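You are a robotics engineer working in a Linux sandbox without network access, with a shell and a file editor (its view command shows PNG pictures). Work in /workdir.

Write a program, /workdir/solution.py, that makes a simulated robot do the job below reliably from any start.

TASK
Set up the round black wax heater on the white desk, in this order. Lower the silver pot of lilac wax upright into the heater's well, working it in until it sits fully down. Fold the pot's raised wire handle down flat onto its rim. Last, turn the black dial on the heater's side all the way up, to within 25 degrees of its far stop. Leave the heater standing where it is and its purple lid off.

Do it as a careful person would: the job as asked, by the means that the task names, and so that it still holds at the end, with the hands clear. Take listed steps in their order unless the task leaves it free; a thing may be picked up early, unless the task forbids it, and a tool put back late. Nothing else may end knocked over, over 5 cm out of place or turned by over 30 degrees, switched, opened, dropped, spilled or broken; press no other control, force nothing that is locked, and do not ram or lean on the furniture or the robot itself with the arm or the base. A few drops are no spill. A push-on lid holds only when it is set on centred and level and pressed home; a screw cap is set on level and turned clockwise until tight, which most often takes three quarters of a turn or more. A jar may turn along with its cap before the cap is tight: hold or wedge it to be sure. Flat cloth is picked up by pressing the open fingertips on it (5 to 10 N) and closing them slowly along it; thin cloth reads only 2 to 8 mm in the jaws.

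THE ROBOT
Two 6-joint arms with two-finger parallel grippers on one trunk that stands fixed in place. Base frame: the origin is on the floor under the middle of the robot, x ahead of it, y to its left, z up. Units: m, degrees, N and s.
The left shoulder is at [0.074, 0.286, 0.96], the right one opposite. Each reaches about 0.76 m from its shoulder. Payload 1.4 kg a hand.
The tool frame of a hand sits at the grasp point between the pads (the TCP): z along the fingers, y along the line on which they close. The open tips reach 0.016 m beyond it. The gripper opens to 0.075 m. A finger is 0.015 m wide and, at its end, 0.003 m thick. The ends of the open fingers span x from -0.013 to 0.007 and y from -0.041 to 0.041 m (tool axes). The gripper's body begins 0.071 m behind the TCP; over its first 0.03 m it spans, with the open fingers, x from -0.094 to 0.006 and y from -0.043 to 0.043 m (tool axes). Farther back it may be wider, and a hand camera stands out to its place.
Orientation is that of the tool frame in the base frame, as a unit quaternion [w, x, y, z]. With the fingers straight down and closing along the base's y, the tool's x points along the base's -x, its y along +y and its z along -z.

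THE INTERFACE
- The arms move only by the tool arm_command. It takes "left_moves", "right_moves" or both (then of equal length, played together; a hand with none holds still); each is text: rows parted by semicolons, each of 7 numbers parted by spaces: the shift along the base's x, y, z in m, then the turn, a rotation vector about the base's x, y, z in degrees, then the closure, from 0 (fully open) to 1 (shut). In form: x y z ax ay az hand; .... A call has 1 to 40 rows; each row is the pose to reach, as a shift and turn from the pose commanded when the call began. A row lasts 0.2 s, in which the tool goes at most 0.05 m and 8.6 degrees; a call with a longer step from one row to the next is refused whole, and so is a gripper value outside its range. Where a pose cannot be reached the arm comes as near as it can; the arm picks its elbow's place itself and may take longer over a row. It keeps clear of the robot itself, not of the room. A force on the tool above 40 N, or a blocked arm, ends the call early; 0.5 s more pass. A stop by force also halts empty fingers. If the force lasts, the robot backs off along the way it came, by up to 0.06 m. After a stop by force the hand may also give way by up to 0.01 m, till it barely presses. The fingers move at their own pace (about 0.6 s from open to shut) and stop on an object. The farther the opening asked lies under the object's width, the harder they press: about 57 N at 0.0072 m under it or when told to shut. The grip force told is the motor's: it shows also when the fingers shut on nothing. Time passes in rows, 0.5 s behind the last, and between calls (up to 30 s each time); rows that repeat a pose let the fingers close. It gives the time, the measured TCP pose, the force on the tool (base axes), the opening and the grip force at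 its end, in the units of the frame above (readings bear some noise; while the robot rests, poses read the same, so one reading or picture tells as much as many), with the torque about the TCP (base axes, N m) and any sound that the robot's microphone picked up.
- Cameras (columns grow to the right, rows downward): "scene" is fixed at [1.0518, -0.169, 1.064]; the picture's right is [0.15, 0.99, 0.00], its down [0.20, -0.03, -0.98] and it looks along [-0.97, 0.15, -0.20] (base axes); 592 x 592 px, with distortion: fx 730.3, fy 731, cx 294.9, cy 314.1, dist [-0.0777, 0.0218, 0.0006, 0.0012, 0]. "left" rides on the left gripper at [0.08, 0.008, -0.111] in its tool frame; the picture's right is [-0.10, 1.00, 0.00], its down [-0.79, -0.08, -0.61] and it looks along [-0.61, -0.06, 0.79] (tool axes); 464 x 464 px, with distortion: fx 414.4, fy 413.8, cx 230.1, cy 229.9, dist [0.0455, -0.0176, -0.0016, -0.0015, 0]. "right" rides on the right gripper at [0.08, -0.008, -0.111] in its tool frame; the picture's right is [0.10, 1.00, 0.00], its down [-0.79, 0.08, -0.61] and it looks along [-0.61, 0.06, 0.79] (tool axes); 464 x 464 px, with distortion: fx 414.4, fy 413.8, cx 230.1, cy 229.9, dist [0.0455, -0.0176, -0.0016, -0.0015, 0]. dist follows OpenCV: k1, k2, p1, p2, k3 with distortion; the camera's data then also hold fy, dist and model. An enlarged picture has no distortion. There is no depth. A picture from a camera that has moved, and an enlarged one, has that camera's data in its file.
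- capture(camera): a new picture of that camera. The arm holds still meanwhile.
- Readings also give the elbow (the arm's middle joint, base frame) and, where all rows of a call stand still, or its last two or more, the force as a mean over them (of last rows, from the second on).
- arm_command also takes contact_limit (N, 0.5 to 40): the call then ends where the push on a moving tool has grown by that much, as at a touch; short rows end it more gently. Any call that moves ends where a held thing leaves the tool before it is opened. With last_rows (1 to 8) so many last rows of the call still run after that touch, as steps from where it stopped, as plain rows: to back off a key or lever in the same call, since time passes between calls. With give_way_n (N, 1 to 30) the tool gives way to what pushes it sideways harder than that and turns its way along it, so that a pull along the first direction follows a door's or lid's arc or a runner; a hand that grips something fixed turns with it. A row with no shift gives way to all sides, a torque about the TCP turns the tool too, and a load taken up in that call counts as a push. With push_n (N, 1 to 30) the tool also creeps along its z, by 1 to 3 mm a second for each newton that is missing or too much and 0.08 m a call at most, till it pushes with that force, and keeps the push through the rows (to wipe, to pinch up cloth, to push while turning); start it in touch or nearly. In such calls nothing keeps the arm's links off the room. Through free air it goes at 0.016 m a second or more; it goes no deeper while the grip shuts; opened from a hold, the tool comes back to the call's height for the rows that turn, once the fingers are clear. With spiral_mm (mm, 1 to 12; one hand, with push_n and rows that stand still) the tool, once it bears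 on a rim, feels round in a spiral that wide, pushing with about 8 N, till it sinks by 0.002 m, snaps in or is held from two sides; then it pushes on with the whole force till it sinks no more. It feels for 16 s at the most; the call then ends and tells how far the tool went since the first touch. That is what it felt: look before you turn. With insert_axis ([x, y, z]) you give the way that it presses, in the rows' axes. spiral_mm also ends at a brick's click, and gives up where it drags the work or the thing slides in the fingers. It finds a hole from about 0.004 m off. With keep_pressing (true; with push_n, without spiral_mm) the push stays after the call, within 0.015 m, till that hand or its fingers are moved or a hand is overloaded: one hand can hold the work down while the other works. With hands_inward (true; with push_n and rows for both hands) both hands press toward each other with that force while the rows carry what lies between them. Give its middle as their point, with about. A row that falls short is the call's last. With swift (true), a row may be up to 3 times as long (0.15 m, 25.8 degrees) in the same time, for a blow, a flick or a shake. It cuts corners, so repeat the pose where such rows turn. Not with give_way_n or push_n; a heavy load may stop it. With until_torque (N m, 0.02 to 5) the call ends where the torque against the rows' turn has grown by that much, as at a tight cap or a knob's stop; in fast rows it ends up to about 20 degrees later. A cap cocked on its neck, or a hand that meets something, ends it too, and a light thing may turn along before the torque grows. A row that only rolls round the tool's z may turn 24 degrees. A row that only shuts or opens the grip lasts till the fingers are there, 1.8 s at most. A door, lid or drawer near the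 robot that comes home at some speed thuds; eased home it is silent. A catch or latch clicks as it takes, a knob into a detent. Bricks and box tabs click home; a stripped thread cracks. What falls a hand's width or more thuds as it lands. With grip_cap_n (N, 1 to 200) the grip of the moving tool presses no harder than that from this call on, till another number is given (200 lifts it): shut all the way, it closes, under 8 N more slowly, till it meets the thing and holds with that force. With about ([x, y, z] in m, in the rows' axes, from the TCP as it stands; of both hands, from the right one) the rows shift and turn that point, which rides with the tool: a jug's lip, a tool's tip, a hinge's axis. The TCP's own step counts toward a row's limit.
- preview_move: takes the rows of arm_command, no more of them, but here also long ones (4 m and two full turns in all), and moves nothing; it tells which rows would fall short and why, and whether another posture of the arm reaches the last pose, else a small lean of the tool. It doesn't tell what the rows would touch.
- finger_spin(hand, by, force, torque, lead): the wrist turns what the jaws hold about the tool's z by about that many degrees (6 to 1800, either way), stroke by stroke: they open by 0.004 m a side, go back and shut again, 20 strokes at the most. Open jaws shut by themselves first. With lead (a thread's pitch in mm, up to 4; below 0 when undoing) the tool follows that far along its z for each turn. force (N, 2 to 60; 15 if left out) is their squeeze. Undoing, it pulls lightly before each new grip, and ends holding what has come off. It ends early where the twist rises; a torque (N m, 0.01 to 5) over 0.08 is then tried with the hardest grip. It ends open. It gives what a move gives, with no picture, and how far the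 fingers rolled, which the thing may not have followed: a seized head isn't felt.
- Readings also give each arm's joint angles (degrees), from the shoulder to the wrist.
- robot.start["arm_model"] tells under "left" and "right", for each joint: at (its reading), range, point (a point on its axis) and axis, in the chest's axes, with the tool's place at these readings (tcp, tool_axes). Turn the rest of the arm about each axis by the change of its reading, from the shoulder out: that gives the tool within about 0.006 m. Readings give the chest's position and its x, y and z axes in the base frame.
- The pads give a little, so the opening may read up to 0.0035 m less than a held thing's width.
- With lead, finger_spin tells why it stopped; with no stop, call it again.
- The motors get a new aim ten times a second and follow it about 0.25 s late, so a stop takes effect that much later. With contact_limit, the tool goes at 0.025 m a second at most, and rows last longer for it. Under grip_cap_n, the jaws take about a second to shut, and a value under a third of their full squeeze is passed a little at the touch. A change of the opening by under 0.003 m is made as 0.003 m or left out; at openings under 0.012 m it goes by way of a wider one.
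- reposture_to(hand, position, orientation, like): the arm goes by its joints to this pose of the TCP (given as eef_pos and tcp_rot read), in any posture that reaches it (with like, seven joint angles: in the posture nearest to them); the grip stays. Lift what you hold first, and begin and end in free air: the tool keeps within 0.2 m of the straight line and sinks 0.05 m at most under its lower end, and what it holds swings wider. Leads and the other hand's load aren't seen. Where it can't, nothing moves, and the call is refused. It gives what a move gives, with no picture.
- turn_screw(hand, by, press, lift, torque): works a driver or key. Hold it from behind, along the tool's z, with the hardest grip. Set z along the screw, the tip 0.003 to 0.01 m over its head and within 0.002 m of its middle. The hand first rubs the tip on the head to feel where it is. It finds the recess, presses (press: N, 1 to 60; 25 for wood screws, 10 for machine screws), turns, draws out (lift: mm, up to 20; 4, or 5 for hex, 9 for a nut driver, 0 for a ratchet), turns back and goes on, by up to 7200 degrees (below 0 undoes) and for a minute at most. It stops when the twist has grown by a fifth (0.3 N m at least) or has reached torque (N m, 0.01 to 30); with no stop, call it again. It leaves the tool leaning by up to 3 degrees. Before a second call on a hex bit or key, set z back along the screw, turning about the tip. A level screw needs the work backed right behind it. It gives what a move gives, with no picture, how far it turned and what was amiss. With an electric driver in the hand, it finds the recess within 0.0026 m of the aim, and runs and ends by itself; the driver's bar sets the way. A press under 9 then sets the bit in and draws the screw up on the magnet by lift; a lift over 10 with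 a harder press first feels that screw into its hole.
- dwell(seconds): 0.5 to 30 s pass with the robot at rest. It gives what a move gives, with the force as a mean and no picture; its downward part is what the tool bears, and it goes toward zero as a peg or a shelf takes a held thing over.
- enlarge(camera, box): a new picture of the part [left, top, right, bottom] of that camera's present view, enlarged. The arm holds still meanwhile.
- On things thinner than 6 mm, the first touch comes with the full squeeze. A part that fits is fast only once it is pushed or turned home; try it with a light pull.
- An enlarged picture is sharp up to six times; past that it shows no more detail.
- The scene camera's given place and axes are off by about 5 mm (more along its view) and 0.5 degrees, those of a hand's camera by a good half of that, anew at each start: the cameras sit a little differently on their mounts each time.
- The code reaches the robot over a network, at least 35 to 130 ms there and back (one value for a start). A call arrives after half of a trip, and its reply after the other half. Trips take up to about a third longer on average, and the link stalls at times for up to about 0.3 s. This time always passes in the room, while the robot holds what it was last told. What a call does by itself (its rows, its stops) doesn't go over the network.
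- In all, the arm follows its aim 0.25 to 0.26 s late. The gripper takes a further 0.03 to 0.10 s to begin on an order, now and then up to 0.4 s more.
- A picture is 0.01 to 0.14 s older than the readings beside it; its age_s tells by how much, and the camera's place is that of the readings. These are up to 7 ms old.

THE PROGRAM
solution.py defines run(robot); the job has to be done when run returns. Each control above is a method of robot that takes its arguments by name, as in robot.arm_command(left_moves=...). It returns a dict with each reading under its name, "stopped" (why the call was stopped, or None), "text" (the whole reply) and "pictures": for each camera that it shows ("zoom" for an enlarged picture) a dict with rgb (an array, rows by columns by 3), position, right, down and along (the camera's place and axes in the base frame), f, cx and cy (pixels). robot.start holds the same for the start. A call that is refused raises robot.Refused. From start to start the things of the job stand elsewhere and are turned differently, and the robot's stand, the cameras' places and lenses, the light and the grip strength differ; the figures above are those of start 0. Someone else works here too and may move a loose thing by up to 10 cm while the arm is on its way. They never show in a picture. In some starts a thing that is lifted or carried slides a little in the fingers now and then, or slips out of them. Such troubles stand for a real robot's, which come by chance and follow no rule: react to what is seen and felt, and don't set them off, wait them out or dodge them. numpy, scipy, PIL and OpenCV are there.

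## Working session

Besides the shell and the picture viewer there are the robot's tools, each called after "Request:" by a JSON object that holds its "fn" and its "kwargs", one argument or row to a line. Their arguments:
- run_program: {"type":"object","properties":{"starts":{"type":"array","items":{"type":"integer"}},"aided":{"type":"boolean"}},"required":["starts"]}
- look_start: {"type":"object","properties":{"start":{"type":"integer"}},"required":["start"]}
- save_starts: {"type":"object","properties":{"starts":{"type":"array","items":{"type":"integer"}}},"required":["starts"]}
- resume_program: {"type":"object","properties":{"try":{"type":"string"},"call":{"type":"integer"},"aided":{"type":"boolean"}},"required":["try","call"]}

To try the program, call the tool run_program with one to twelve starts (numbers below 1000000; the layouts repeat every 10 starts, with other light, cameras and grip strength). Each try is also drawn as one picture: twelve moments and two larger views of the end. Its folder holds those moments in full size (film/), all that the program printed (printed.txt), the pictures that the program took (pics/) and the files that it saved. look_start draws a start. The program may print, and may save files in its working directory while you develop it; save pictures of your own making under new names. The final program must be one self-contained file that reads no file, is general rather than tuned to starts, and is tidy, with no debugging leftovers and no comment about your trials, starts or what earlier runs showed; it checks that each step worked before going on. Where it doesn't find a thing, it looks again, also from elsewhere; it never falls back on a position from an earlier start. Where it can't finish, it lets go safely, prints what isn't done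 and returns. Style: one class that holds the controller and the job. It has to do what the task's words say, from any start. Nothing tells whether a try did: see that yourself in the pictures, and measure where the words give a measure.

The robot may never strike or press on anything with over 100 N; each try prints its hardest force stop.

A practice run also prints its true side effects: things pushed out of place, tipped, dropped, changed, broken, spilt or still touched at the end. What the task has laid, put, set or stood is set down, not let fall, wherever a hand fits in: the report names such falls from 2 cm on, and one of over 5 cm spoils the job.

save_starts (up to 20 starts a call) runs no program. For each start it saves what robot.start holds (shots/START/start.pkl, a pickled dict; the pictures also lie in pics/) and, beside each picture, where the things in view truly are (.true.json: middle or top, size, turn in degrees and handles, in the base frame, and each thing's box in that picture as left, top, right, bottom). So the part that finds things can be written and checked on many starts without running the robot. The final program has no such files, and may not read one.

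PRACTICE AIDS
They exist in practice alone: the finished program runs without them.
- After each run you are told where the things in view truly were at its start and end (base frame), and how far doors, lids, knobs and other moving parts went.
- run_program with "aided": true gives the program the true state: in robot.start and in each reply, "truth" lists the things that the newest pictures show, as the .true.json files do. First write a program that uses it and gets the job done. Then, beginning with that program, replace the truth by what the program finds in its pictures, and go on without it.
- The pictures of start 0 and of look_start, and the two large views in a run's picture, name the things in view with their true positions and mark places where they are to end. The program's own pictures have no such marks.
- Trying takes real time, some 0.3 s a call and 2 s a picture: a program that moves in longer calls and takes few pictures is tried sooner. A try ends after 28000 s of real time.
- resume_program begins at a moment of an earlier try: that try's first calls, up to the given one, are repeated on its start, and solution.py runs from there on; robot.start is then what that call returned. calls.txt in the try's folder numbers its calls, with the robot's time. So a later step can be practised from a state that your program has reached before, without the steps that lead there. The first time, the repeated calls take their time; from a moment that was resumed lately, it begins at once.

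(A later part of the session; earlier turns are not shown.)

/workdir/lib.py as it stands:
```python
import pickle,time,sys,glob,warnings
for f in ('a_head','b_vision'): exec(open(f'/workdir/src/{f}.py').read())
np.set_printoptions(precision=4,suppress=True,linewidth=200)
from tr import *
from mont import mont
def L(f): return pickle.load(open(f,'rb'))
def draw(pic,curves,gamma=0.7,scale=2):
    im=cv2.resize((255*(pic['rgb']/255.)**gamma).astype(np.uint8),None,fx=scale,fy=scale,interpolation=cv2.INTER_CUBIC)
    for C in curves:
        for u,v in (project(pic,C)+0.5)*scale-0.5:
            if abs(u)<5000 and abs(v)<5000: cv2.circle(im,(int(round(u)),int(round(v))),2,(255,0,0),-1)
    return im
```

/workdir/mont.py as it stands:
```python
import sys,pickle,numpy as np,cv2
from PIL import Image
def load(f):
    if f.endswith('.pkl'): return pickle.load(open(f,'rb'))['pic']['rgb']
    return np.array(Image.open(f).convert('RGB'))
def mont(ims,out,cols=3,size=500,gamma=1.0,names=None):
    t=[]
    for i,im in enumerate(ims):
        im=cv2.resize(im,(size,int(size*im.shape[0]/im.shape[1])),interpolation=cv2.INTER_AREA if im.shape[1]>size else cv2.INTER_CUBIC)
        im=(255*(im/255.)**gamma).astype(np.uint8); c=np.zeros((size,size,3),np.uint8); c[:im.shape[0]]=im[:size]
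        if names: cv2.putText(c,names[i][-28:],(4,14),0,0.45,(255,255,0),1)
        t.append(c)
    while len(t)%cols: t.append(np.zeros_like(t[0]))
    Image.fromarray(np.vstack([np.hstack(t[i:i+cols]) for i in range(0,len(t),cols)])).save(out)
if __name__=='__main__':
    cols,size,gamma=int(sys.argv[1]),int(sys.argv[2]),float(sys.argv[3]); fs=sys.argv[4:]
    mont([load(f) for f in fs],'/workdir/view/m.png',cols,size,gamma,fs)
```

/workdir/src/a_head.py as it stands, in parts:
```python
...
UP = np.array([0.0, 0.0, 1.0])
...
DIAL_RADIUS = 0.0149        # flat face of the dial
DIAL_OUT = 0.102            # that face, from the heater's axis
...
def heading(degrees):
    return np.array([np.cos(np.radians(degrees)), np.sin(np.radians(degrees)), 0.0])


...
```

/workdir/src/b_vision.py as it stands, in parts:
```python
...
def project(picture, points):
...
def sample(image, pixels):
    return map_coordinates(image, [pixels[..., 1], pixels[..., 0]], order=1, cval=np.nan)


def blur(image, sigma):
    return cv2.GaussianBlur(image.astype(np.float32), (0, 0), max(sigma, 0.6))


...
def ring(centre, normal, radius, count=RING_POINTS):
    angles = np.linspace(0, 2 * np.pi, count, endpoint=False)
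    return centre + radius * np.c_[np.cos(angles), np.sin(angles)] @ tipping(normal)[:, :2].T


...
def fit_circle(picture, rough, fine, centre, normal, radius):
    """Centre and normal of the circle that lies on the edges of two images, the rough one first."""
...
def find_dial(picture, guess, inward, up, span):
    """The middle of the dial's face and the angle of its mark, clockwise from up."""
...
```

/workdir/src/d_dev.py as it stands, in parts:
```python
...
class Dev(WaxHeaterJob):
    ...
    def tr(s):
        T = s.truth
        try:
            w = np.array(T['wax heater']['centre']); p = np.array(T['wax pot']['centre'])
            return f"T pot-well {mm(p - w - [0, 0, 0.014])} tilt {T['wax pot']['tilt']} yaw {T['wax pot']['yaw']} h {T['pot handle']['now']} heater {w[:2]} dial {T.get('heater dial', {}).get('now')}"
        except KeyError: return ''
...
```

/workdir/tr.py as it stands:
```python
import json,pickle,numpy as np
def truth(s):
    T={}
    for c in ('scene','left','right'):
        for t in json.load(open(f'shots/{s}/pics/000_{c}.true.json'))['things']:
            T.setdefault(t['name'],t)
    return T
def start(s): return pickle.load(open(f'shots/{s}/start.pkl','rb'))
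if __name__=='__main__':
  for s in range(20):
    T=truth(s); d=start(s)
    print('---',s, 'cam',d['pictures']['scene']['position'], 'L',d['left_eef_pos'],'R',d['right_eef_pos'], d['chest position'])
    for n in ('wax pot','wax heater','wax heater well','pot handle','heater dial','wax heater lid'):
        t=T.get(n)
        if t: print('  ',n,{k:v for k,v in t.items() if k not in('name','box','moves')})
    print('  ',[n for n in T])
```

```bash
cd /workdir && python3 mont.py 3 450 0.6 runs/010_start21/02[3456]*.pkl runs/010_start25/*see_dial*.pkl 2>/dev/null; python3 - <<'E'
from lib import *
fs=sorted(glob.glob('runs/010_start21/02[346]*.pkl'))+sorted(glob.glob('runs/010_start25/*see_dial*.pkl'))[1:4:2]+sorted(glob.glob('runs/010_start22/*see_dial*.pkl'))[1:2]
mont([L(f)['pic']['rgb'] for f in fs],'view/m.png',3,450,0.6,fs)
E
grep -A200 "#121 t175" runs/010_start21/log.txt | grep "GRIP 1\|!!\|DIAL" | cut -c1-150
```

```text
  DIAL 035_r_see_dial_turn_dial ('[4.7 -7.3 1.1]', 'angle 29 score 0.65') T pot-well [0.0 3.0 0.0] tilt 0 yaw -137.0 h 0.7 heater [0.421 0.003] dial 2
  DIAL 036_r_see_dial_turn_dial ('[-3.3 9.0 -1.1]', 'angle 25 score 0.70') T pot-well [0.0 3.0 0.0] tilt 0 yaw -137.0 h 0.7 heater [0.421 0.003] dial 
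#129 t185 r GRIP 1.0 w 0.0327 13.2 moved [-0.1 0.3 -0.1] T pot-well [0.0 3.0 0.0] tilt 0 yaw -137.0 h 0.7 heater [0.421 0.003] dial 27.0
  DIAL 037_r_see_dial_turn_dial ('[1.0 -2.2 0.2]', 'angle 83 score 0.68') T pot-well [0.0 3.0 0.0] tilt 0 yaw -137.0 h 0.7 heater [0.421 0.003] dial 8
  DIAL 038_r_see_dial_turn_dial ('[-0.8 2.7 -0.1]', 'angle 83 score 0.68') T pot-well [0.0 3.0 0.0] tilt 0 yaw -137.0 h 0.7 heater [0.421 0.003] dial 
#138 t201 r GRIP 1.0 w 0.0333 13.3 moved [0.1 -0.3 0.1] T pot-well [0.0 3.0 0.0] tilt 0 yaw -137.0 h 0.7 heater [0.421 0.003] dial 82.1
  DIAL 039_r_see_dial_turn_dial ('[2.4 -8.3 1.2]', 'angle 134 score 0.68') T pot-well [0.0 2.0 0.0] tilt 0 yaw -137.0 h 0.6 heater [0.421 0.003] dial 
  DIAL 040_r_see_dial_turn_dial ('[-1.1 2.7 0.5]', 'angle 134 score 0.70') T pot-well [0.0 2.0 0.0] tilt 0 yaw -137.0 h 0.6 heater [0.421 0.003] dial 
#147 t218 r GRIP 1.0 w 0.0 3.7 moved [0.0 -0.4 -0.1] T pot-well [0.0 2.0 0.0] tilt 0 yaw -137.0 h 0.6 heater [0.421 0.003] dial 137.2
  DIAL 041_r_see_dial_turn_dial ('[1.7 -2.4 -0.1]', 'angle 134 score 0.65') T pot-well [0.0 2.0 0.0] tilt 0 yaw -137.0 h 0.6 heater [0.421 0.003] dial
  DIAL 042_r_see_dial_turn_dial ('[-2.8 7.2 -1.8]', 'angle 137 score 0.61') T pot-well [0.0 2.0 0.0] tilt 0 yaw -137.0 h 0.6 heater [0.421 0.003] dial
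#155 t228 r GRIP 1.0 w 0.0333 14.2 moved [0.0 0.3 -0.3] T pot-well [0.0 2.0 0.0] tilt 0 yaw -137.0 h 0.6 heater [0.421 0.003] dial 137.2
  DIAL 043_r_see_dial_turn_dial ('[2.2 -7.7 0.6]', 'angle 187 score 0.68') T pot-well [0.0 2.0 0.0] tilt 0 yaw -137.0 h 0.6 heater [0.421 0.003] dial 
  DIAL 044_r_see_dial_turn_dial ('[-2.2 7.6 -0.3]', 'angle 190 score 0.71') T pot-well [0.0 2.0 0.0] tilt 0 yaw -137.0 h 0.6 heater [0.421 0.003] dial
#164 t244 r GRIP 1.0 w 0.0327 9.0 moved [-1.3 -0.8 -1.2] T pot-well [0.0 3.0 0.0] tilt 0 yaw -137.0 h 0.6 heater [0.421 0.003] dial 191.9
   !! #165 stopped: stopped in row 12 (right hand): the held thing left the tool; the commanded pose is now the measured one stopped in row 12 (right 
  DIAL 045_r_see_dial_turn_dial ('[2.9 -1.3 -0.2]', 'angle 218 score 0.64') T pot-well [0.0 3.0 0.0] tilt 0 yaw -136.0 h 0.5 heater [0.422 0.003] dial
  DIAL 046_r_see_dial_turn_dial ('[-0.8 2.3 0.2]', 'angle 219 score 0.69') T pot-well [0.0 3.0 0.0] tilt 0 yaw -136.0 h 0.5 heater [0.422 0.003] dial 
#174 t260 r GRIP 1.0 w 0.0323 13.0 moved [0.0 -0.3 -0.1] T pot-well [0.0 2.0 0.0] tilt 0 yaw -136.0 h 0.5 heater [0.422 0.004] dial 220.1
   !! #175 stopped: stopped in row 5 (right hand): the held thing left the tool; the commanded pose is now the measured one stopped in row 5 (right ha
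  DIAL 047_r_see_dial_turn_dial ('[8.2 -0.7 0.2]', 'angle 222 score 0.68') T pot-well [0.0 1.0 0.0] tilt 0 yaw -134.0 h 0.4 heater [0.424 0.006] dial 
  DIAL 048_r_see_dial_turn_dial ('[-1.5 3.7 -0.5]', 'angle 222 score 0.68') T pot-well [0.0 1.0 0.0] tilt 0 yaw -134.0 h 0.4 heater [0.424 0.006] dial
   !! #186 stopped: stopped in row 3 (right hand): the held thing left the tool; the commanded pose is now the measured one stopped in row 3 (right ha
#186 t276 r GRIP 1.0 w 0.0168 0.2 moved [0.1 -2.2 -1.3] T pot-well [0.0 1.0 0.0] tilt 0 yaw -133.0 h 0.3 heater [0.425 0.007] dial 223.6
  DIAL 049_r_see_dial_turn_dial ('[3.4 -0.1 0.1]', 'angle 220 score 0.66') T pot-well [0.0 1.0 0.0] tilt 0 yaw -133.0 h 0.3 heater [0.425 0.007] dial 
  DIAL 050_r_see_dial_turn_dial ('[-1.2 2.0 0.3]', 'angle 222 score 0.69') T pot-well [0.0 1.0 0.0] tilt 0 yaw -133.0 h 0.3 heater [0.425 0.007] dial 
   !! #197 stopped: stopped in row 3 (right hand): the held thing left the tool; the commanded pose is now the measured one stopped in row 3 (right ha
#197 t289 r GRIP 1.0 w 0.0 40.0 moved [0.3 -4.4 -2.8] T pot-well [0.0 2.0 0.0] tilt 0 yaw -132.0 h 0.2 heater [0.427 0.008] dial 221.4
  DIAL 051_r_see_dial_turn_dial ('[4.7 1.4 -0.5]', 'angle 218 score 0.63') T pot-well [0.0 2.0 0.0] tilt 0 yaw -132.0 h 0.2 heater [0.427 0.008] dial 
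  DIAL 052_r_see_dial_turn_dial ('[-1.2 3.2 0.2]', 'angle 217 score 0.66') T pot-well [0.0 2.0 0.0] tilt 0 yaw -132.0 h 0.2 heater [0.427 0.008] dial 
#206 t299 r GRIP 1.0 w 0.0323 11.6 moved [-2.4 0.0 -2.0] T pot-well [0.0 1.0 0.0] tilt 0 yaw -132.0 h 0.2 heater [0.427 0.009] dial 221.4
   !! #207 stopped: stopped in row 6 (right hand): the held thing left the tool; the commanded pose is now the measured one stopped in row 6 (right ha
  DIAL 053_r_see_dial_turn_dial ('[3.7 2.2 -0.2]', 'angle 227 score 0.66') T pot-well [0.0 1.0 0.0] tilt 0 yaw -130.0 h 0.2 heater [0.428 0.01 ] dial 
  DIAL 054_r_see_dial_turn_dial ('[-0.4 0.7 0.8]', 'angle 228 score 0.71') T pot-well [0.0 1.0 0.0] tilt 0 yaw -130.0 h 0.2 heater [0.428 0.01 ] dial 
#215 t314 r GRIP 1.0 w 0.0277 13.1 moved [-1.1 -1.5 -0.7] T pot-well [1.0 1.0 0.0] tilt 0 yaw -130.0 h 0.2 heater [0.428 0.01 ] dial 229.5
  DIAL 055_r_see_dial_turn_dial ('[4.3 1.5 -1.1]', 'angle 228 score 0.64') T pot-well [0.0 1.0 0.0] tilt 0 yaw -129.0 h 0.1 heater [0.429 0.011] dial 
  DIAL 056_r_see_dial_turn_dial ('[-1.1 3.2 -0.3]', 'angle 228 score 0.66') T pot-well [0.0 1.0 0.0] tilt 0 yaw -129.0 h 0.1 heater [0.429 0.011] dial
#224 t325 r GRIP 1.0 w 0.0337 13.8 moved [0.1 1.0 0.5] T pot-well [0.0 1.0 0.0] tilt 0 yaw -129.0 h 0.1 heater [0.429 0.011] dial 232.1
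  DIAL 057_r_see_dial_turn_dial ('[0.9 -3.1 0.5]', 'angle 238 score 0.64') T pot-well [0.0 1.0 0.0] tilt 0 yaw -129.0 h 0.1 heater [0.429 0.011] dial 
  DIAL 058_r_see_dial_turn_dial ('[-1.3 4.0 0.1]', 'angle 238 score 0.68') T pot-well [0.0 1.0 0.0] tilt 0 yaw -129.0 h 0.1 heater [0.429 0.011] dial 
```

View /workdir/view/m.png

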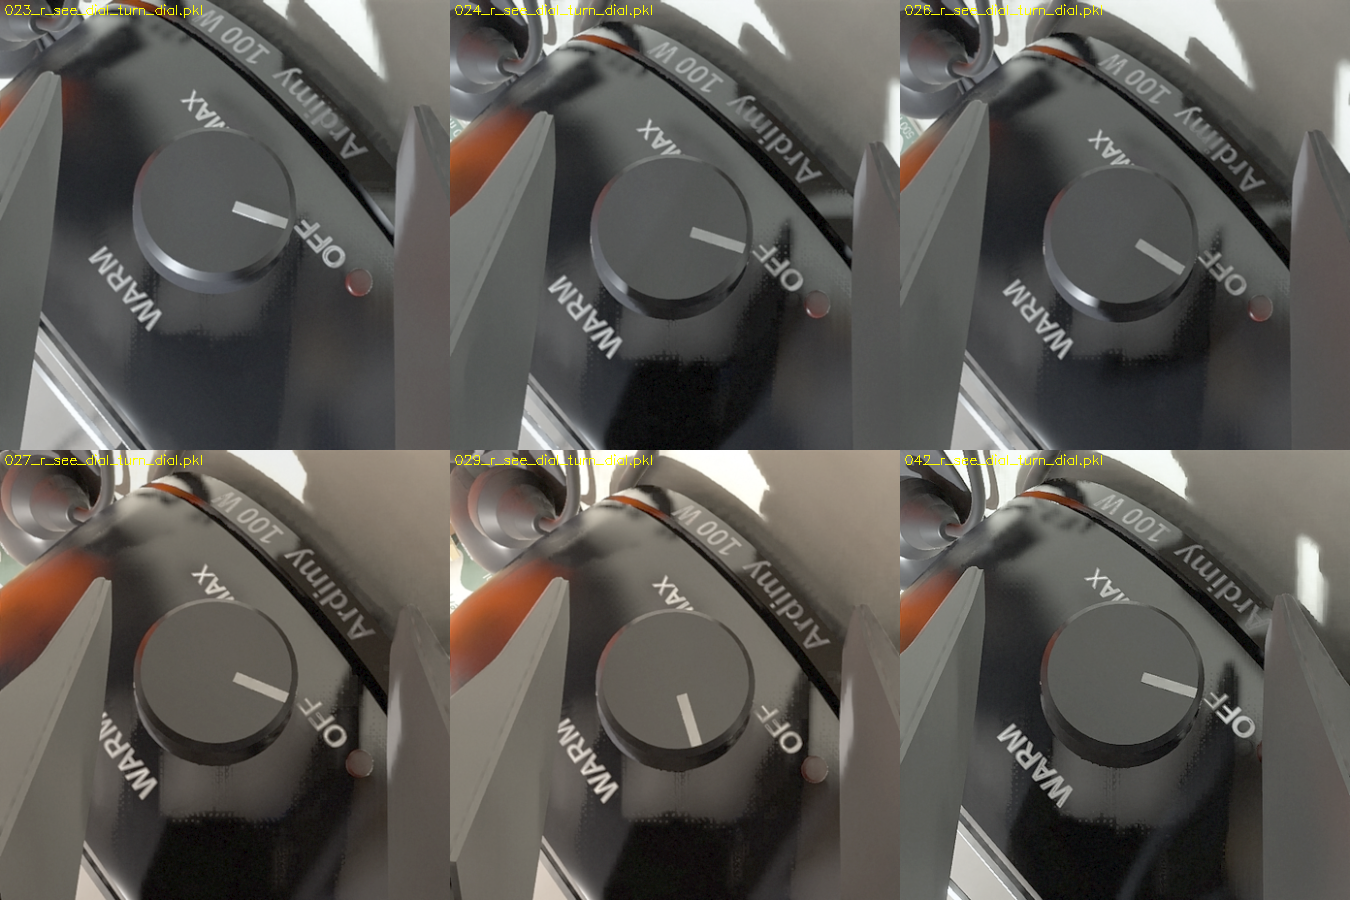

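```bash
cd /workdir && cat > t17.py <<'E'
from lib import *
import os
from multiprocessing import Pool
warnings.simplefilter('ignore'); cv2.setNumThreads(1)
def refine(pic,d,inward):
    grey=blur(pic['rgb'].mean(2),0.8)
    face=np.nanmedian(sample(grey,project(pic,ring(d.centre,-inward,0.8*DIAL_RADIUS))))
    unlike=np.abs(grey-face); unlike=20*unlike/(unlike+6)
    return fit_circle(pic,unlike,unlike,d.centre,-inward,DIAL_RADIUS)
def one(f):
    d=L(f); pic=d['pic']; tr=d['truth']
    if 'heater dial' not in tr: return
    H=np.array(tr['wax heater']['centre']); inward=heading(tr['wax heater']['yaw']+159)
    T=H-inward*DIAL_OUT+[0,0,.003]
    D=find_dial(pic,T,inward,UP,0.045)
    if not D: return f,None
    c=refine(pic,D,inward)
    B=np.array([np.cross(inward,UP),inward,UP])
    return f,B@(D.centre-T)*1e3,c and B@(c.centre-T)*1e3,c and np.degrees(B@c.normal)[[0,2]],c and len(c.spokes)
if __name__=='__main__':
    fs=sorted(sum([glob.glob(p) for p in sys.argv[1:]],[]))
    with Pool(2) as p: R=[r for r in p.map(one,fs,4) if r]
    np.set_printoptions(precision=1)
    for run in sorted({r[0].split('/')[1] for r in R}):
        Q=[r for r in R if run+'/' in r[0] and r[1] is not None and r[2] is not None]
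        print(run,len(Q),'of',sum(run+'/' in r[0] for r in R))
        print('  old depth',np.array([r[1][1] for r in Q])[:14],'sd',np.std([r[1] for r in Q],0))
        print('  new depth',np.array([r[2][1] for r in Q])[:14],'sd',np.std([r[2] for r in Q],0))
        print('  normal',np.mean([r[3] for r in Q],0),np.std([r[3] for r in Q],0),'pts',[r[4] for r in Q][:14])
E
python3 t17.py 'runs/009*/*see_dial*.pkl' 'runs/010*/*see_dial*.pkl' 'runs/008*/*see_dial*.pkl'
```

```text
008_start4 12 of 12
  old depth [ 3.6  5.4  5.8  4.1  5.9  5.4  6.8  4.  -7.   4.5  1.1  4.6] sd [0.9 3.5 1.1]
  new depth [-1.1  7.4  7.1  7.2 -1.3  6.6  7.4  6.9 -6.8  7.1  4.7  7.7] sd [1.2 4.6 1.7]
  normal [-0.6 -3.9] [2.8 4.7] pts [112, 152, 131, 153, 98, 151, 133, 153, 87, 154, 135, 138]
009_start20 11 of 12
  old depth [-1.5 -1.4 -4.  -1.2 -2.3  3.   5.1  2.6 -0.6  0.6 -0.5] sd [0.6 2.5 0.7]
  new depth [-3.2 -8.8  2.9  6.2 -1.9  3.3 -0.3  2.  -0.8  3.1 -1.1] sd [1.  3.9 1.2]
  normal [ 2.9 -3.8] [2.4 3.6] pts [102, 83, 123, 126, 107, 126, 101, 129, 102, 128, 108]
009_start23 14 of 14
  old depth [ 3.6  4.2  2.6 11.   1.7  4.8  2.7  9.7  2.5 10.   5.  10.2  2.3  9.1] sd [0.5 3.4 0.5]
  new depth [-3.1  2.7  1.7 11.3  0.9 10.5 -0.7 10.7  0.9 11.3 -0.5 10.4  1.5 10. ] sd [0.7 5.2 0.9]
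  normal [ 5.4 -3.2] [3.4 2.4] pts [85, 102, 115, 147, 111, 137, 105, 147, 98, 134, 98, 138, 92, 140]
009_start29 12 of 12
  old depth [ 6.2  6.6 -1.6  5.4  3.3  6.2  3.5  6.2  1.9  3.8  0.1  4.7] sd [0.6 2.5 0.3]
  new depth [-3.5  0.6  2.9  6.  -4.   6.5  3.2  6.5 -5.2  5.7 -4.7  5.9] sd [0.9 4.6 0.8]
  normal [ 1.8 -5.1] [1.9 2.4] pts [115, 105, 151, 156, 112, 153, 144, 153, 111, 155, 109, 155]
010_start21 36 of 36
  old depth [ -5.   -3.4 -13.   -4.5  -6.8  -3.7 -11.4  -9.7  -6.4  -4.2  -6.8  -5.  -12.7  -3.6] sd [1.9 4.9 1.2]
  new depth [ -4.7  -3.1 -14.1  -3.9 -13.5  -3.5 -14.3  -3.3  -7.   -3.6 -14.3  -3.9 -13.6  -3. ] sd [2.  5.9 1.4]
  normal [ 2.2 -2.7] [2.5 4. ] pts [146, 140, 106, 143, 107, 133, 103, 143, 139, 144, 105, 134, 99, 145]
010_start22 12 of 12
  old depth [7.  6.6 2.  7.4 4.5 7.7 4.8 7.4 3.1 6.  3.4 7. ] sd [0.3 1.9 0.3]
  new depth [ 5.9  6.6  4.3  6.4  3.6  6.8  3.2  6.2  2.8  6.3 -4.6  7.1] sd [0.4 3.1 0.6]
  normal [ 3.  -2.7] [1.6 1.4] pts [146, 155, 150, 148, 143, 155, 146, 147, 137, 153, 101, 150]
010_start25 11 of 12
  old depth [ -1.6  -2.8  -9.8  -6.7 -10.  -17.6  -7.6 -17.7 -16.9 -19.4  -8. ] sd [2.1 6.  1.7]
  new depth [ -1.7  -2.2  -2.7  -8.6  -9.9 -15.4  -2.7 -17.4 -13.2 -18.9  -8.3] sd [2.  6.1 2.2]
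  normal [ 2.6 -0.6] [2.2 7.5] pts [149, 155, 147, 109, 118, 88, 146, 103, 85, 87, 110]
```

```bash
cd /workdir && cat src/a_head.py src/b_vision.py
```

```text
"""Sets up the wax heater: pot into the well, wire handle folded flat, dial turned up."""
from itertools import product
from types import SimpleNamespace

import cv2
import numpy as np
from scipy.ndimage import map_coordinates
from scipy.optimize import least_squares
from scipy.spatial.transform import Rotation

UP = np.array([0.0, 0.0, 1.0])
OTHER = {"left": "right", "right": "left"}

# Sizes of the things, in m.
MOUTH_RADIUS = 0.0537       # inner edge of the pot's rim
RIM_RADIUS = 0.0635         # its outer edge
POT_HEIGHT = 0.066
HINGE_HEIGHT = 0.003        # hinge of the handle, over the rim
ARCH_HALF_SPAN = 0.0563
ARCH_HEIGHT = 0.059
WIRE = 0.0027
WELL_RADIUS = 0.0597        # upper edge of the well
HEATER_HEIGHT = 0.087
SEAT_HEIGHT = 0.003         # rim of the seated pot, over the heater's top
DIAL_RADIUS = 0.0149        # flat face of the dial
DIAL_OUT = 0.102            # that face, from the heater's axis
DIAL_DROP = 0.044           # its middle, under the rim of the seated pot
MARK_LENGTH = 0.011         # white bar on the face, which ends at its edge
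DIAL_MAX = 120.0            # that bar at the far stop, in degrees clockwise from straight up

# Corners of the shut fingers' end, in tool axes.
TIP_CORNERS = np.array([[x, y, 0.016] for x in (-0.0085, 0.0025) for y in (-0.003, 0.003)])

# Middle and half width of the part of the desk that the arms can work on.
DESK_MIDDLE = np.array([0.5, 0.0, 0.74])
DESK_SPAN = 0.32


# ---------------------------------------------------------------- geometry

def unit(vector):
    return np.asarray(vector, float) / np.linalg.norm(vector)


def level(vector):
    """The horizontal part of a vector."""
    return vector * np.array([1.0, 1.0, 0.0])


def heading(degrees):
    return np.array([np.cos(np.radians(degrees)), np.sin(np.radians(degrees)), 0.0])


def bearing(vector):
    return np.degrees(np.arctan2(vector[1], vector[0]))


def wrap(degrees, period=360.0):
    return (degrees + period / 2) % period - period / 2


def angle_between(a, b):
    return np.degrees(np.arctan2(np.linalg.norm(np.cross(a, b)), a @ b))


def rotation(axis, degrees):
    x, y, z = unit(axis)
    cross = np.array([[0.0, -z, y], [z, 0.0, -x], [-y, x, 0.0]])
    angle = np.radians(degrees)
    return np.eye(3) + np.sin(angle) * cross + (1 - np.cos(angle)) * cross @ cross


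def turn_vector(matrix):
    return Rotation.from_matrix(matrix).as_rotvec(degrees=True)


def turn_matrix(vector):
    return Rotation.from_rotvec(vector, degrees=True).as_matrix()


def tipping(normal):
    """The least rotation that takes straight up to this normal."""
    axis = np.cross(UP, normal)
    return rotation(axis, angle_between(UP, normal)) if axis.any() else np.eye(3)


def hand_turn(azimuth, tilt):
    """Tool orientation with level jaws, the fingers leaning by tilt toward the azimuth."""
    return rotation(UP, azimuth) @ rotation([0, 1, 0], -tilt) @ np.diag([-1.0, 1.0, -1.0])


def shifted(pose, shift):
    return pose[0] + shift, pose[1]


def turned(pose, matrix, pivot):
    return pivot + matrix @ (pose[0] - pivot), matrix @ pose[1]


def backed(pose, distance):
    """The pose drawn back along the fingers."""
    return shifted(pose, -distance * pose[1][:, 2])


# ---------------------------------------------------------------- kinematics

def read_arm(model, chest):
    limits = np.array(model["range"], float)
    live = limits[:, 1] > limits[:, 0]
    axes = np.array(model["axis"], float)[live]
    return SimpleNamespace(
        live=live, limits=limits[live], rest=np.array(model["at"], float)[live],
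        points=np.array(model["point"])[live] + chest,
        axes=axes / np.linalg.norm(axes, axis=1, keepdims=True),
        tcp=np.array(model["tcp"]) + chest,
        tool=Rotation.from_matrix(np.array(model["tool_axes"]).T).as_matrix())


def forward(arm, joints):
    """The tool's pose at these joint angles, and a point and the axis of each joint."""
    turn, shift, points, axes = np.eye(3), np.zeros(3), [], []
    for point, axis, change in zip(arm.points, arm.axes, joints - arm.rest):
        points.append(turn @ point + shift)
        axes.append(turn @ axis)
        step = rotation(axis, change)
        shift = shift + turn @ (point - step @ point)
        turn = turn @ step
    return (turn @ arm.tcp + shift, turn @ arm.tool), np.array(points), np.array(axes)


def solve(arm, pose, margin=4.0):
    """Joint angles that reach the pose and keep the margin from their limits, or None."""
    joints, lever = arm.rest.copy(), 0.2
    for _ in range(40):
        (place, turn), points, axes = forward(arm, joints)
        error = np.r_[pose[0] - place, lever * np.radians(turn_vector(pose[1] @ turn.T))]
        if np.linalg.norm(error) < 3e-4:
            return joints
        jacobian = np.vstack([np.cross(axes, place - points).T, lever * axes.T])
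        step = np.degrees(np.linalg.solve(jacobian.T @ jacobian + 1e-4 * np.eye(6), jacobian.T @ error))
        step *= min(1.0, 20.0 / np.abs(step).max())
        joints = np.clip(joints + step, arm.limits[:, 0] + margin, arm.limits[:, 1] - margin)
    return None


# ---------------------------------------------------------------- pictures

def project(picture, points):
    offset = np.asarray(points) - picture["position"]
    depth = np.maximum(offset @ picture["along"], 1e-3)
    x, y = offset @ picture["right"] / depth, offset @ picture["down"] / depth
    if picture.get("dist") is not None:
        k1, k2, p1, p2 = picture["dist"][:4]
        r2 = np.minimum(x * x + y * y, 1.0)
        gain = 1 + k1 * r2 + k2 * r2 * r2
        x, y = (x * gain + 2 * p1 * x * y + p2 * (r2 + 2 * x * x),
                y * gain + p1 * (r2 + 2 * y * y) + 2 * p2 * x * y)
    return np.stack([picture["cx"] + picture["f"] * x,
                     picture["cy"] + picture.get("fy", picture["f"]) * y], -1)


def rays(picture, pixels):
    lens = np.array([[picture["f"], 0, picture["cx"]],
                     [0, picture.get("fy", picture["f"]), picture["cy"]], [0, 0, 1]])
    flat = cv2.undistortPoints(pixels.reshape(-1, 1, 2), lens, picture.get("dist")).reshape(-1, 2)
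    way = flat[:, :1] * picture["right"] + flat[:, 1:] * picture["down"] + picture["along"]
    return way / np.linalg.norm(way, axis=1, keepdims=True)


def on_plane(picture, ways, point, normal):
    """Where rays from the camera meet a plane."""
    return picture["position"] + ways * ((point - picture["position"]) @ normal / (ways @ normal))[..., None]


def pixels_per_metre(picture, point):
    return picture["f"] / max((point - picture["position"]) @ picture["along"], 0.05)


def sample(image, pixels):
    return map_coordinates(image, [pixels[..., 1], pixels[..., 0]], order=1, cval=np.nan)


def blur(image, sigma):
    return cv2.GaussianBlur(image.astype(np.float32), (0, 0), max(sigma, 0.6))


def lilac(rgb):
    smooth = blur(rgb, 1.5)
    red, green, blue = smooth.transpose(2, 0, 1)
    return ((red + blue) / 2 - green - 0.15 * np.abs(red - blue)) / (smooth.mean(2) + 20)


# ---------------------------------------------------------------- round openings

RING_POINTS = 160


def ring(centre, normal, radius, count=RING_POINTS):
    angles = np.linspace(0, 2 * np.pi, count, endpoint=False)
    return centre + radius * np.c_[np.cos(angles), np.sin(angles)] @ tipping(normal)[:, :2].T


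def propose_circles(picture, layers, guess, normal, radius, span, depth, count):
    """Centre and normal of circles of this radius across which the layers rise outward, best first.

    Seen from low down, a circle's outline changes much with its height and pitch, so both are tried.
    """
    cells = 20
    step = radius / cells
    ticks = np.arange(-span - 1.2 * radius, span + 1.2 * radius, step)
    near = np.hypot(ticks[None, :], ticks[:, None]) < span + 2 * step
    kx, ky = np.meshgrid(*2 * [np.arange(-cells - 3.0, cells + 4.0)])
    distance = np.hypot(kx, ky) + 1e-6
    weight = np.exp(-0.5 * (distance - cells) ** 2)
    weight /= weight.sum() * distance
    layers = [(blur(image, 0.25 * step * pixels_per_metre(picture, guess)), soft) for image, soft in layers]
    eye = picture["position"] - guess
    u = unit(np.cross(normal, eye))
    slope = np.tan(np.radians(np.clip(90 - angle_between(eye, normal), 10, 80)))
    pitches = np.linspace(-5, 5, 2 * min(int(0.9 / slope + 0.5), 3) + 1) if span < 0.2 and slope < 1.8 else [0.0]
    heights = np.linspace(-depth, depth, np.clip(int(2 * depth / (0.05 * abs(eye @ normal))) + 2, 3, 17))
    peaks = []
    for pitch in pitches:
        pitched = rotation(u, pitch) @ normal
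        grid = guess + ticks[None, :, None] * u + ticks[:, None, None] * np.cross(pitched, u)
        for height in heights:
            points = grid + height * pitched
            pixels, score = project(picture, points), 0
            for image, soft in layers:
                gy, gx = np.nan_to_num(np.gradient(sample(image, pixels)))
                size = np.sqrt(gx * gx + gy * gy + soft * soft)
                score = score + cv2.filter2D(gx / size, -1, weight * kx) + cv2.filter2D(gy / size, -1, weight * ky)
            peak = near & (score >= cv2.dilate(score, np.ones((9, 9)))) & (score > 0.08)
            peaks += [(value, centre, pitched) for value, centre in zip(score[peak], points[peak])]
    kept = []
    for _, centre, pitched in sorted(peaks, key=lambda peak: -peak[0]):
        outline = project(picture, ring(centre, pitched, radius, 8))
        apart = 0.1 * radius * pixels_per_metre(picture, centre)
        if all(np.abs(outline - other).max() > apart for _, _, other in kept):
            kept.append((centre, pitched, outline))
        if len(kept) == count:
            break
    return [(centre, pitched) for centre, pitched, _ in kept]


def rising_edges(image, outline, reach):
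    """Where the image rises most steeply outward, within reach of each point of the outline."""
    tangent = np.roll(outline, -1, 0) - np.roll(outline, 1, 0)
    outward = tangent[:, ::-1] * [1, -1] / (np.linalg.norm(tangent, axis=1, keepdims=True) + 1e-9)
    outward *= np.sign(np.sum(outward * (outline - outline.mean(0))))
    steps = np.arange(-reach, reach + 0.01, 0.5)
    slope = np.gradient(sample(image, outline[:, None] + steps[None, :, None] * outward[:, None]), 0.5, axis=1)
    seen = np.isfinite(slope).all(1)
    slope = np.nan_to_num(slope)
    best, rows = np.clip(slope.argmax(1), 1, len(steps) - 2), np.arange(len(outline))
    before, top, after = slope[rows, best - 1], slope[rows, best], slope[rows, best + 1]
    offset = steps[best] + 0.25 * (before - after) / np.minimum(before - 2 * top + after, -1e-9)
    return (outline + offset[:, None] * outward)[seen & (top > 0.4) & (top >= before) & (top >= after)]


def ring_misses(picture, ways, centre, normal, radius):
    """By how many pixels each ray misses the circle."""
    length = (centre - picture["position"]) @ normal / (ways @ normal)
    spoke = picture["position"] + length[:, None] * ways - centre
    size = np.linalg.norm(spoke, axis=1)
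    spoke /= size[:, None]
    gain = length[:, None] * (spoke - np.outer((spoke * ways).sum(1) / (ways @ normal), normal))
    return (size - radius) / np.linalg.norm(gain, axis=1) * picture["f"]


def fit_circle(picture, rough, fine, centre, normal, radius):
    """Centre and normal of the circle that lies on the edges of two images, the rough one first."""
    axes = tipping(normal)
    pixels = radius * pixels_per_metre(picture, centre)

    def circle(state):
        return state[:3], axes @ unit([state[3], state[4], 1.0])

    def misses(state, ways, slack):
        return np.r_[ring_misses(picture, ways, *circle(state), radius), 10 * slack * state[3:]]

    state = np.r_[centre, 0.0, 0.0]
    for image, share in ((rough, 0.12), (rough, 0.07), (rough, 0.04), (fine, 0.02)):
        reach = max(2.5, share * pixels)
        slack = max(0.6, reach / 5)
        edge = rising_edges(image, project(picture, ring(*circle(state), radius)), reach)
        if len(edge) < 30:
            return None
        ways = rays(picture, edge)
        state = least_squares(misses, state, args=(ways, slack), loss="cauchy", f_scale=slack,
                              x_scale=[0.01, 0.01, 0.01, 0.1, 0.1], max_nfev=25).x
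    centre, normal = circle(state)
    ways = ways[np.abs(ring_misses(picture, ways, centre, normal, radius)) < max(1.0, 0.01 * pixels)]
    spokes = on_plane(picture, ways, centre, normal) - centre
    return SimpleNamespace(centre=centre, normal=normal, spokes=spokes, eye=picture["position"])


def around(picture, image, circle, share):
    """The image at a share of the circle's radius, wherever its edge was seen."""
    return sample(image, project(picture, circle.centre + share * circle.spokes))


def best_circle(circles, guess, span, depth, least_cover):
    fitting = [circle for circle in circles if circle.cover >= least_cover
               and np.linalg.norm(level(circle.centre - guess)) < span + 0.02
               and abs(circle.centre[2] - guess[2]) < depth + 0.015]
    return max(fitting, key=lambda circle: circle.cover, default=None)


def find_pot(picture, guess, span, depth, normal=UP):
    """The pot's mouth, lilac inside a silver rim, within span and depth of the guess."""
    tint, green = lilac(picture["rgb"]), blur(picture["rgb"][..., 1], 0.8)
    shade, circles = np.log(green + 12), []
    for proposal in propose_circles(picture, [(shade, 0.05), (-tint, 0.015)], guess, normal,
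                                    MOUTH_RADIUS, span, depth, 6 + int(30 * span)):
        circle = fit_circle(picture, 30 * (shade - 6 * tint), green, *proposal, MOUTH_RADIUS)
        if circle:
            inside, outside = around(picture, tint, circle, 0.88), around(picture, tint, circle, 1.1)
            circle.cover = np.sum((inside > 0.035) & (inside - outside > 0.035)) / RING_POINTS
            circles.append(circle)
    return best_circle(circles, guess, span, depth, 0.42)


def find_well(picture, guess, span, depth):
    """The mouth of the empty well, deep black inside a dark top, within span and depth of the guess."""
    grey = blur(picture["rgb"].mean(2), 1.0)
    dark, circles = 0.45 * np.percentile(grey, 97), []
    for proposal in propose_circles(picture, [(np.log(np.minimum(grey, dark) + 12), 0.05)], guess, UP,
                                    WELL_RADIUS, span, depth, 6 + int(30 * span)):
        circle = fit_circle(picture, 30 * np.log(grey + 12), grey, *proposal, WELL_RADIUS)
        if circle:
            inside, outside = around(picture, grey, circle, 0.92), around(picture, grey, circle, 1.12)
            circle.cover = np.sum((inside < 0.4 * dark) & (outside < 1.3 * dark) & (outside > inside + 3)) / RING_POINTS
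            circles.append(circle)
    return best_circle(circles, guess, span, depth, 0.5)


# ---------------------------------------------------------------- wire handle

def arch_points(pot, hinges, leans):
    """Points along the wire for each hinge direction and lean (degrees from upright, toward normal x hinge)."""
    knots, along = np.linspace(0, np.pi, 13), np.radians(np.arange(10, 171, 4.0))
    span = np.interp(along, knots, np.cos(knots)) * ARCH_HALF_SPAN
    rise = np.interp(along, knots, np.sin(knots)) * ARCH_HEIGHT
    leans = np.radians(leans)[..., None]
    upward = np.sin(leans) * np.cross(pot.normal, hinges) + np.cos(leans) * pot.normal
    return (pot.centre + HINGE_HEIGHT * pot.normal
            + span[:, None] * hinges[..., None, :] + rise[:, None] * upward[..., None, :])


def ridge_maps(rgb, width):
    """How much each pixel looks like a line of this width, for twelve directions."""
    image = np.log(blur(rgb, 0.22 * width) + 15)

    def moved(source, shift):
        return cv2.warpAffine(source, np.c_[np.eye(2), shift], image.shape[1::-1], borderMode=cv2.BORDER_REPLICATE)

    maps = []
    for direction in np.arange(0, 180, 15):
        along, across = 0.6 * width * heading(direction)[:2], 0.9 * width * heading(direction + 90)[:2]
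        line = (image + moved(image, along) + moved(image, -along)) / 3
        one, two = line - moved(line, across), line - moved(line, -across)
        ridge = np.maximum(np.maximum(np.minimum(one, two), np.minimum(-one, -two)), 0).max(2)
        maps.append(blur(cv2.dilate(ridge / (ridge + 0.12), np.ones((3, 3))), 0.35 * width))
    return np.array(maps)


def find_handle(picture, pot, yaw=None):
    """The direction of the hinge and the lean at which the wire fits the picture best.

    The rim looks like a wire itself. So it doesn't count toward a raised handle,
    and a low handle is only looked for where the hinge's yaw is about known.
    """
    maps = ridge_maps(picture["rgb"], WIRE * pixels_per_metre(picture, pot.centre + 0.03 * pot.normal))

    def best(yaws, leans):
        yaws, leans = np.meshgrid(yaws, leans, indexing="ij")
        hinges = np.stack([np.cos(np.radians(yaws)), np.sin(np.radians(yaws)), 0 * yaws], -1)
        hinges = hinges @ tipping(pot.normal).T
        points = arch_points(pot, hinges, leans)
        pixels = project(picture, points)
        tangent = np.gradient(pixels, axis=-2)
        direction = np.round(np.degrees(np.arctan2(tangent[..., 1], tangent[..., 0])) / 15).astype(int) % 12
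        cells = np.round(pixels).astype(int)
        inside = np.clip(cells, 0, np.array(maps.shape[:0:-1]) - 1)
        score = np.where((cells == inside).all(-1), maps[direction, inside[..., 1], inside[..., 0]], 0.12)
        behind = np.linalg.norm(on_plane(picture, points - pot.eye, pot.centre, pot.normal) - pot.centre, axis=-1)
        on_rim = (behind > MOUTH_RADIUS - 0.002) & (behind < RIM_RADIUS + 0.002)
        score = np.where(on_rim & (np.abs(leans) < 72)[..., None], 0.25, score).mean(-1)
        at = np.unravel_index(score.argmax(), score.shape)
        return SimpleNamespace(yaw=yaws[at], lean=leans[at], hinge=hinges[at], score=score[at])

    if yaw is None:
        rough = best(np.arange(0, 180, 1.5), np.arange(-36, 37, 1.5))
    else:
        rough = best(yaw + np.arange(-7, 8.0), np.arange(-92, 93.0))
    fine = np.arange(-1.5, 1.6, 0.5)
    return best(rough.yaw + fine, rough.lean + fine)


# ---------------------------------------------------------------- dial

FLAT_STEP = 0.0002


def white_bars(flat):
    """Middle, direction and length (in cells) of each bright bar as large as the dial's mark."""
    def opened(image, size):
        cells = int(size / FLAT_STEP) | 1
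        return cv2.morphologyEx(image, cv2.MORPH_OPEN, cv2.getStructuringElement(cv2.MORPH_ELLIPSE, (cells, cells)))

    raised = flat - opened(flat, 0.005)
    solid = opened(raised, 0.001)
    bars = []
    for threshold in (12, 20, 32, 50, 75, 110):
        for outline in cv2.findContours((solid > threshold).astype(np.uint8), cv2.RETR_EXTERNAL, cv2.CHAIN_APPROX_NONE)[0]:
            middle, sides, angle = cv2.minAreaRect(outline)
            width, length = sorted(sides)
            if (0.75 < length * FLAT_STEP / MARK_LENGTH < 1.3 and 0.1 < width / length < 0.3
                    and cv2.contourArea(outline) > 0.65 * width * length):
                bars.append((np.array(middle), heading(angle + 90 * (sides[1] > sides[0]))[:2], length + 1))
    return bars


def face_around(slopes, middle, pointer, length):
    """Score, centre and radius (in cells) of the plain round face at whose edge this bar ends."""
    spokes = np.array([heading(bearing(pointer) + angle)[:2] for angle in range(20, 341, 5)])

    def edge(centres, radii):
        pixels = centres[..., None, :] + radii[..., None, None] * spokes
        slope = np.abs(sample(slopes[0], pixels) * spokes[:, 0] + sample(slopes[1], pixels) * spokes[:, 1])
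        return np.nan_to_num(slope / (slope + 0.6)).mean(-1)

    nominal = length * DIAL_RADIUS / MARK_LENGTH
    sideways = np.array([-pointer[1], pointer[0]])
    radii, ends, sides = np.meshgrid(nominal * np.arange(0.94, 1.061, 0.01), np.arange(-2, 2.1), np.arange(-4, 4.1))
    centres = middle + (length / 2 + ends - radii)[..., None] * pointer + sides[..., None] * sideways
    score = edge(centres, radii)
    at = np.unravel_index(score.argmax(), score.shape)
    inner = edge(centres[at], radii[at] * np.array([0.5, 0.65, 0.8])).mean()
    return score[at] - inner, centres[at], radii[at]


def find_dial(picture, guess, inward, up, span):
    """The middle of the dial's face and the angle of its mark, clockwise from up."""
    right = np.cross(inward, up)
    ticks = np.arange(-span, span, FLAT_STEP)
    grid = guess + ticks[None, :, None] * right - ticks[:, None, None] * up
    flat = sample(blur(picture["rgb"].mean(2), 0.7), project(picture, grid))
    flat = np.nan_to_num(flat).astype(np.float32)
    slopes = np.gradient(blur(flat, 1.2))[::-1]
    faces = [(*face_around(slopes, middle, sign * way, length), middle)
             for middle, way, length in white_bars(flat) for sign in (1, -1)]
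    score, centre, radius, middle = max(faces, key=lambda face: face[0], default=(0, None, None, None))
    if score < 0.15:
        return None
    seen = guess + (centre[0] * FLAT_STEP - span) * right - (centre[1] * FLAT_STEP - span) * up
    place = picture["position"] + (seen - picture["position"]) * DIAL_RADIUS / (radius * FLAT_STEP)
    return SimpleNamespace(centre=place, angle=wrap(bearing(middle - centre) + 90), score=score)
```

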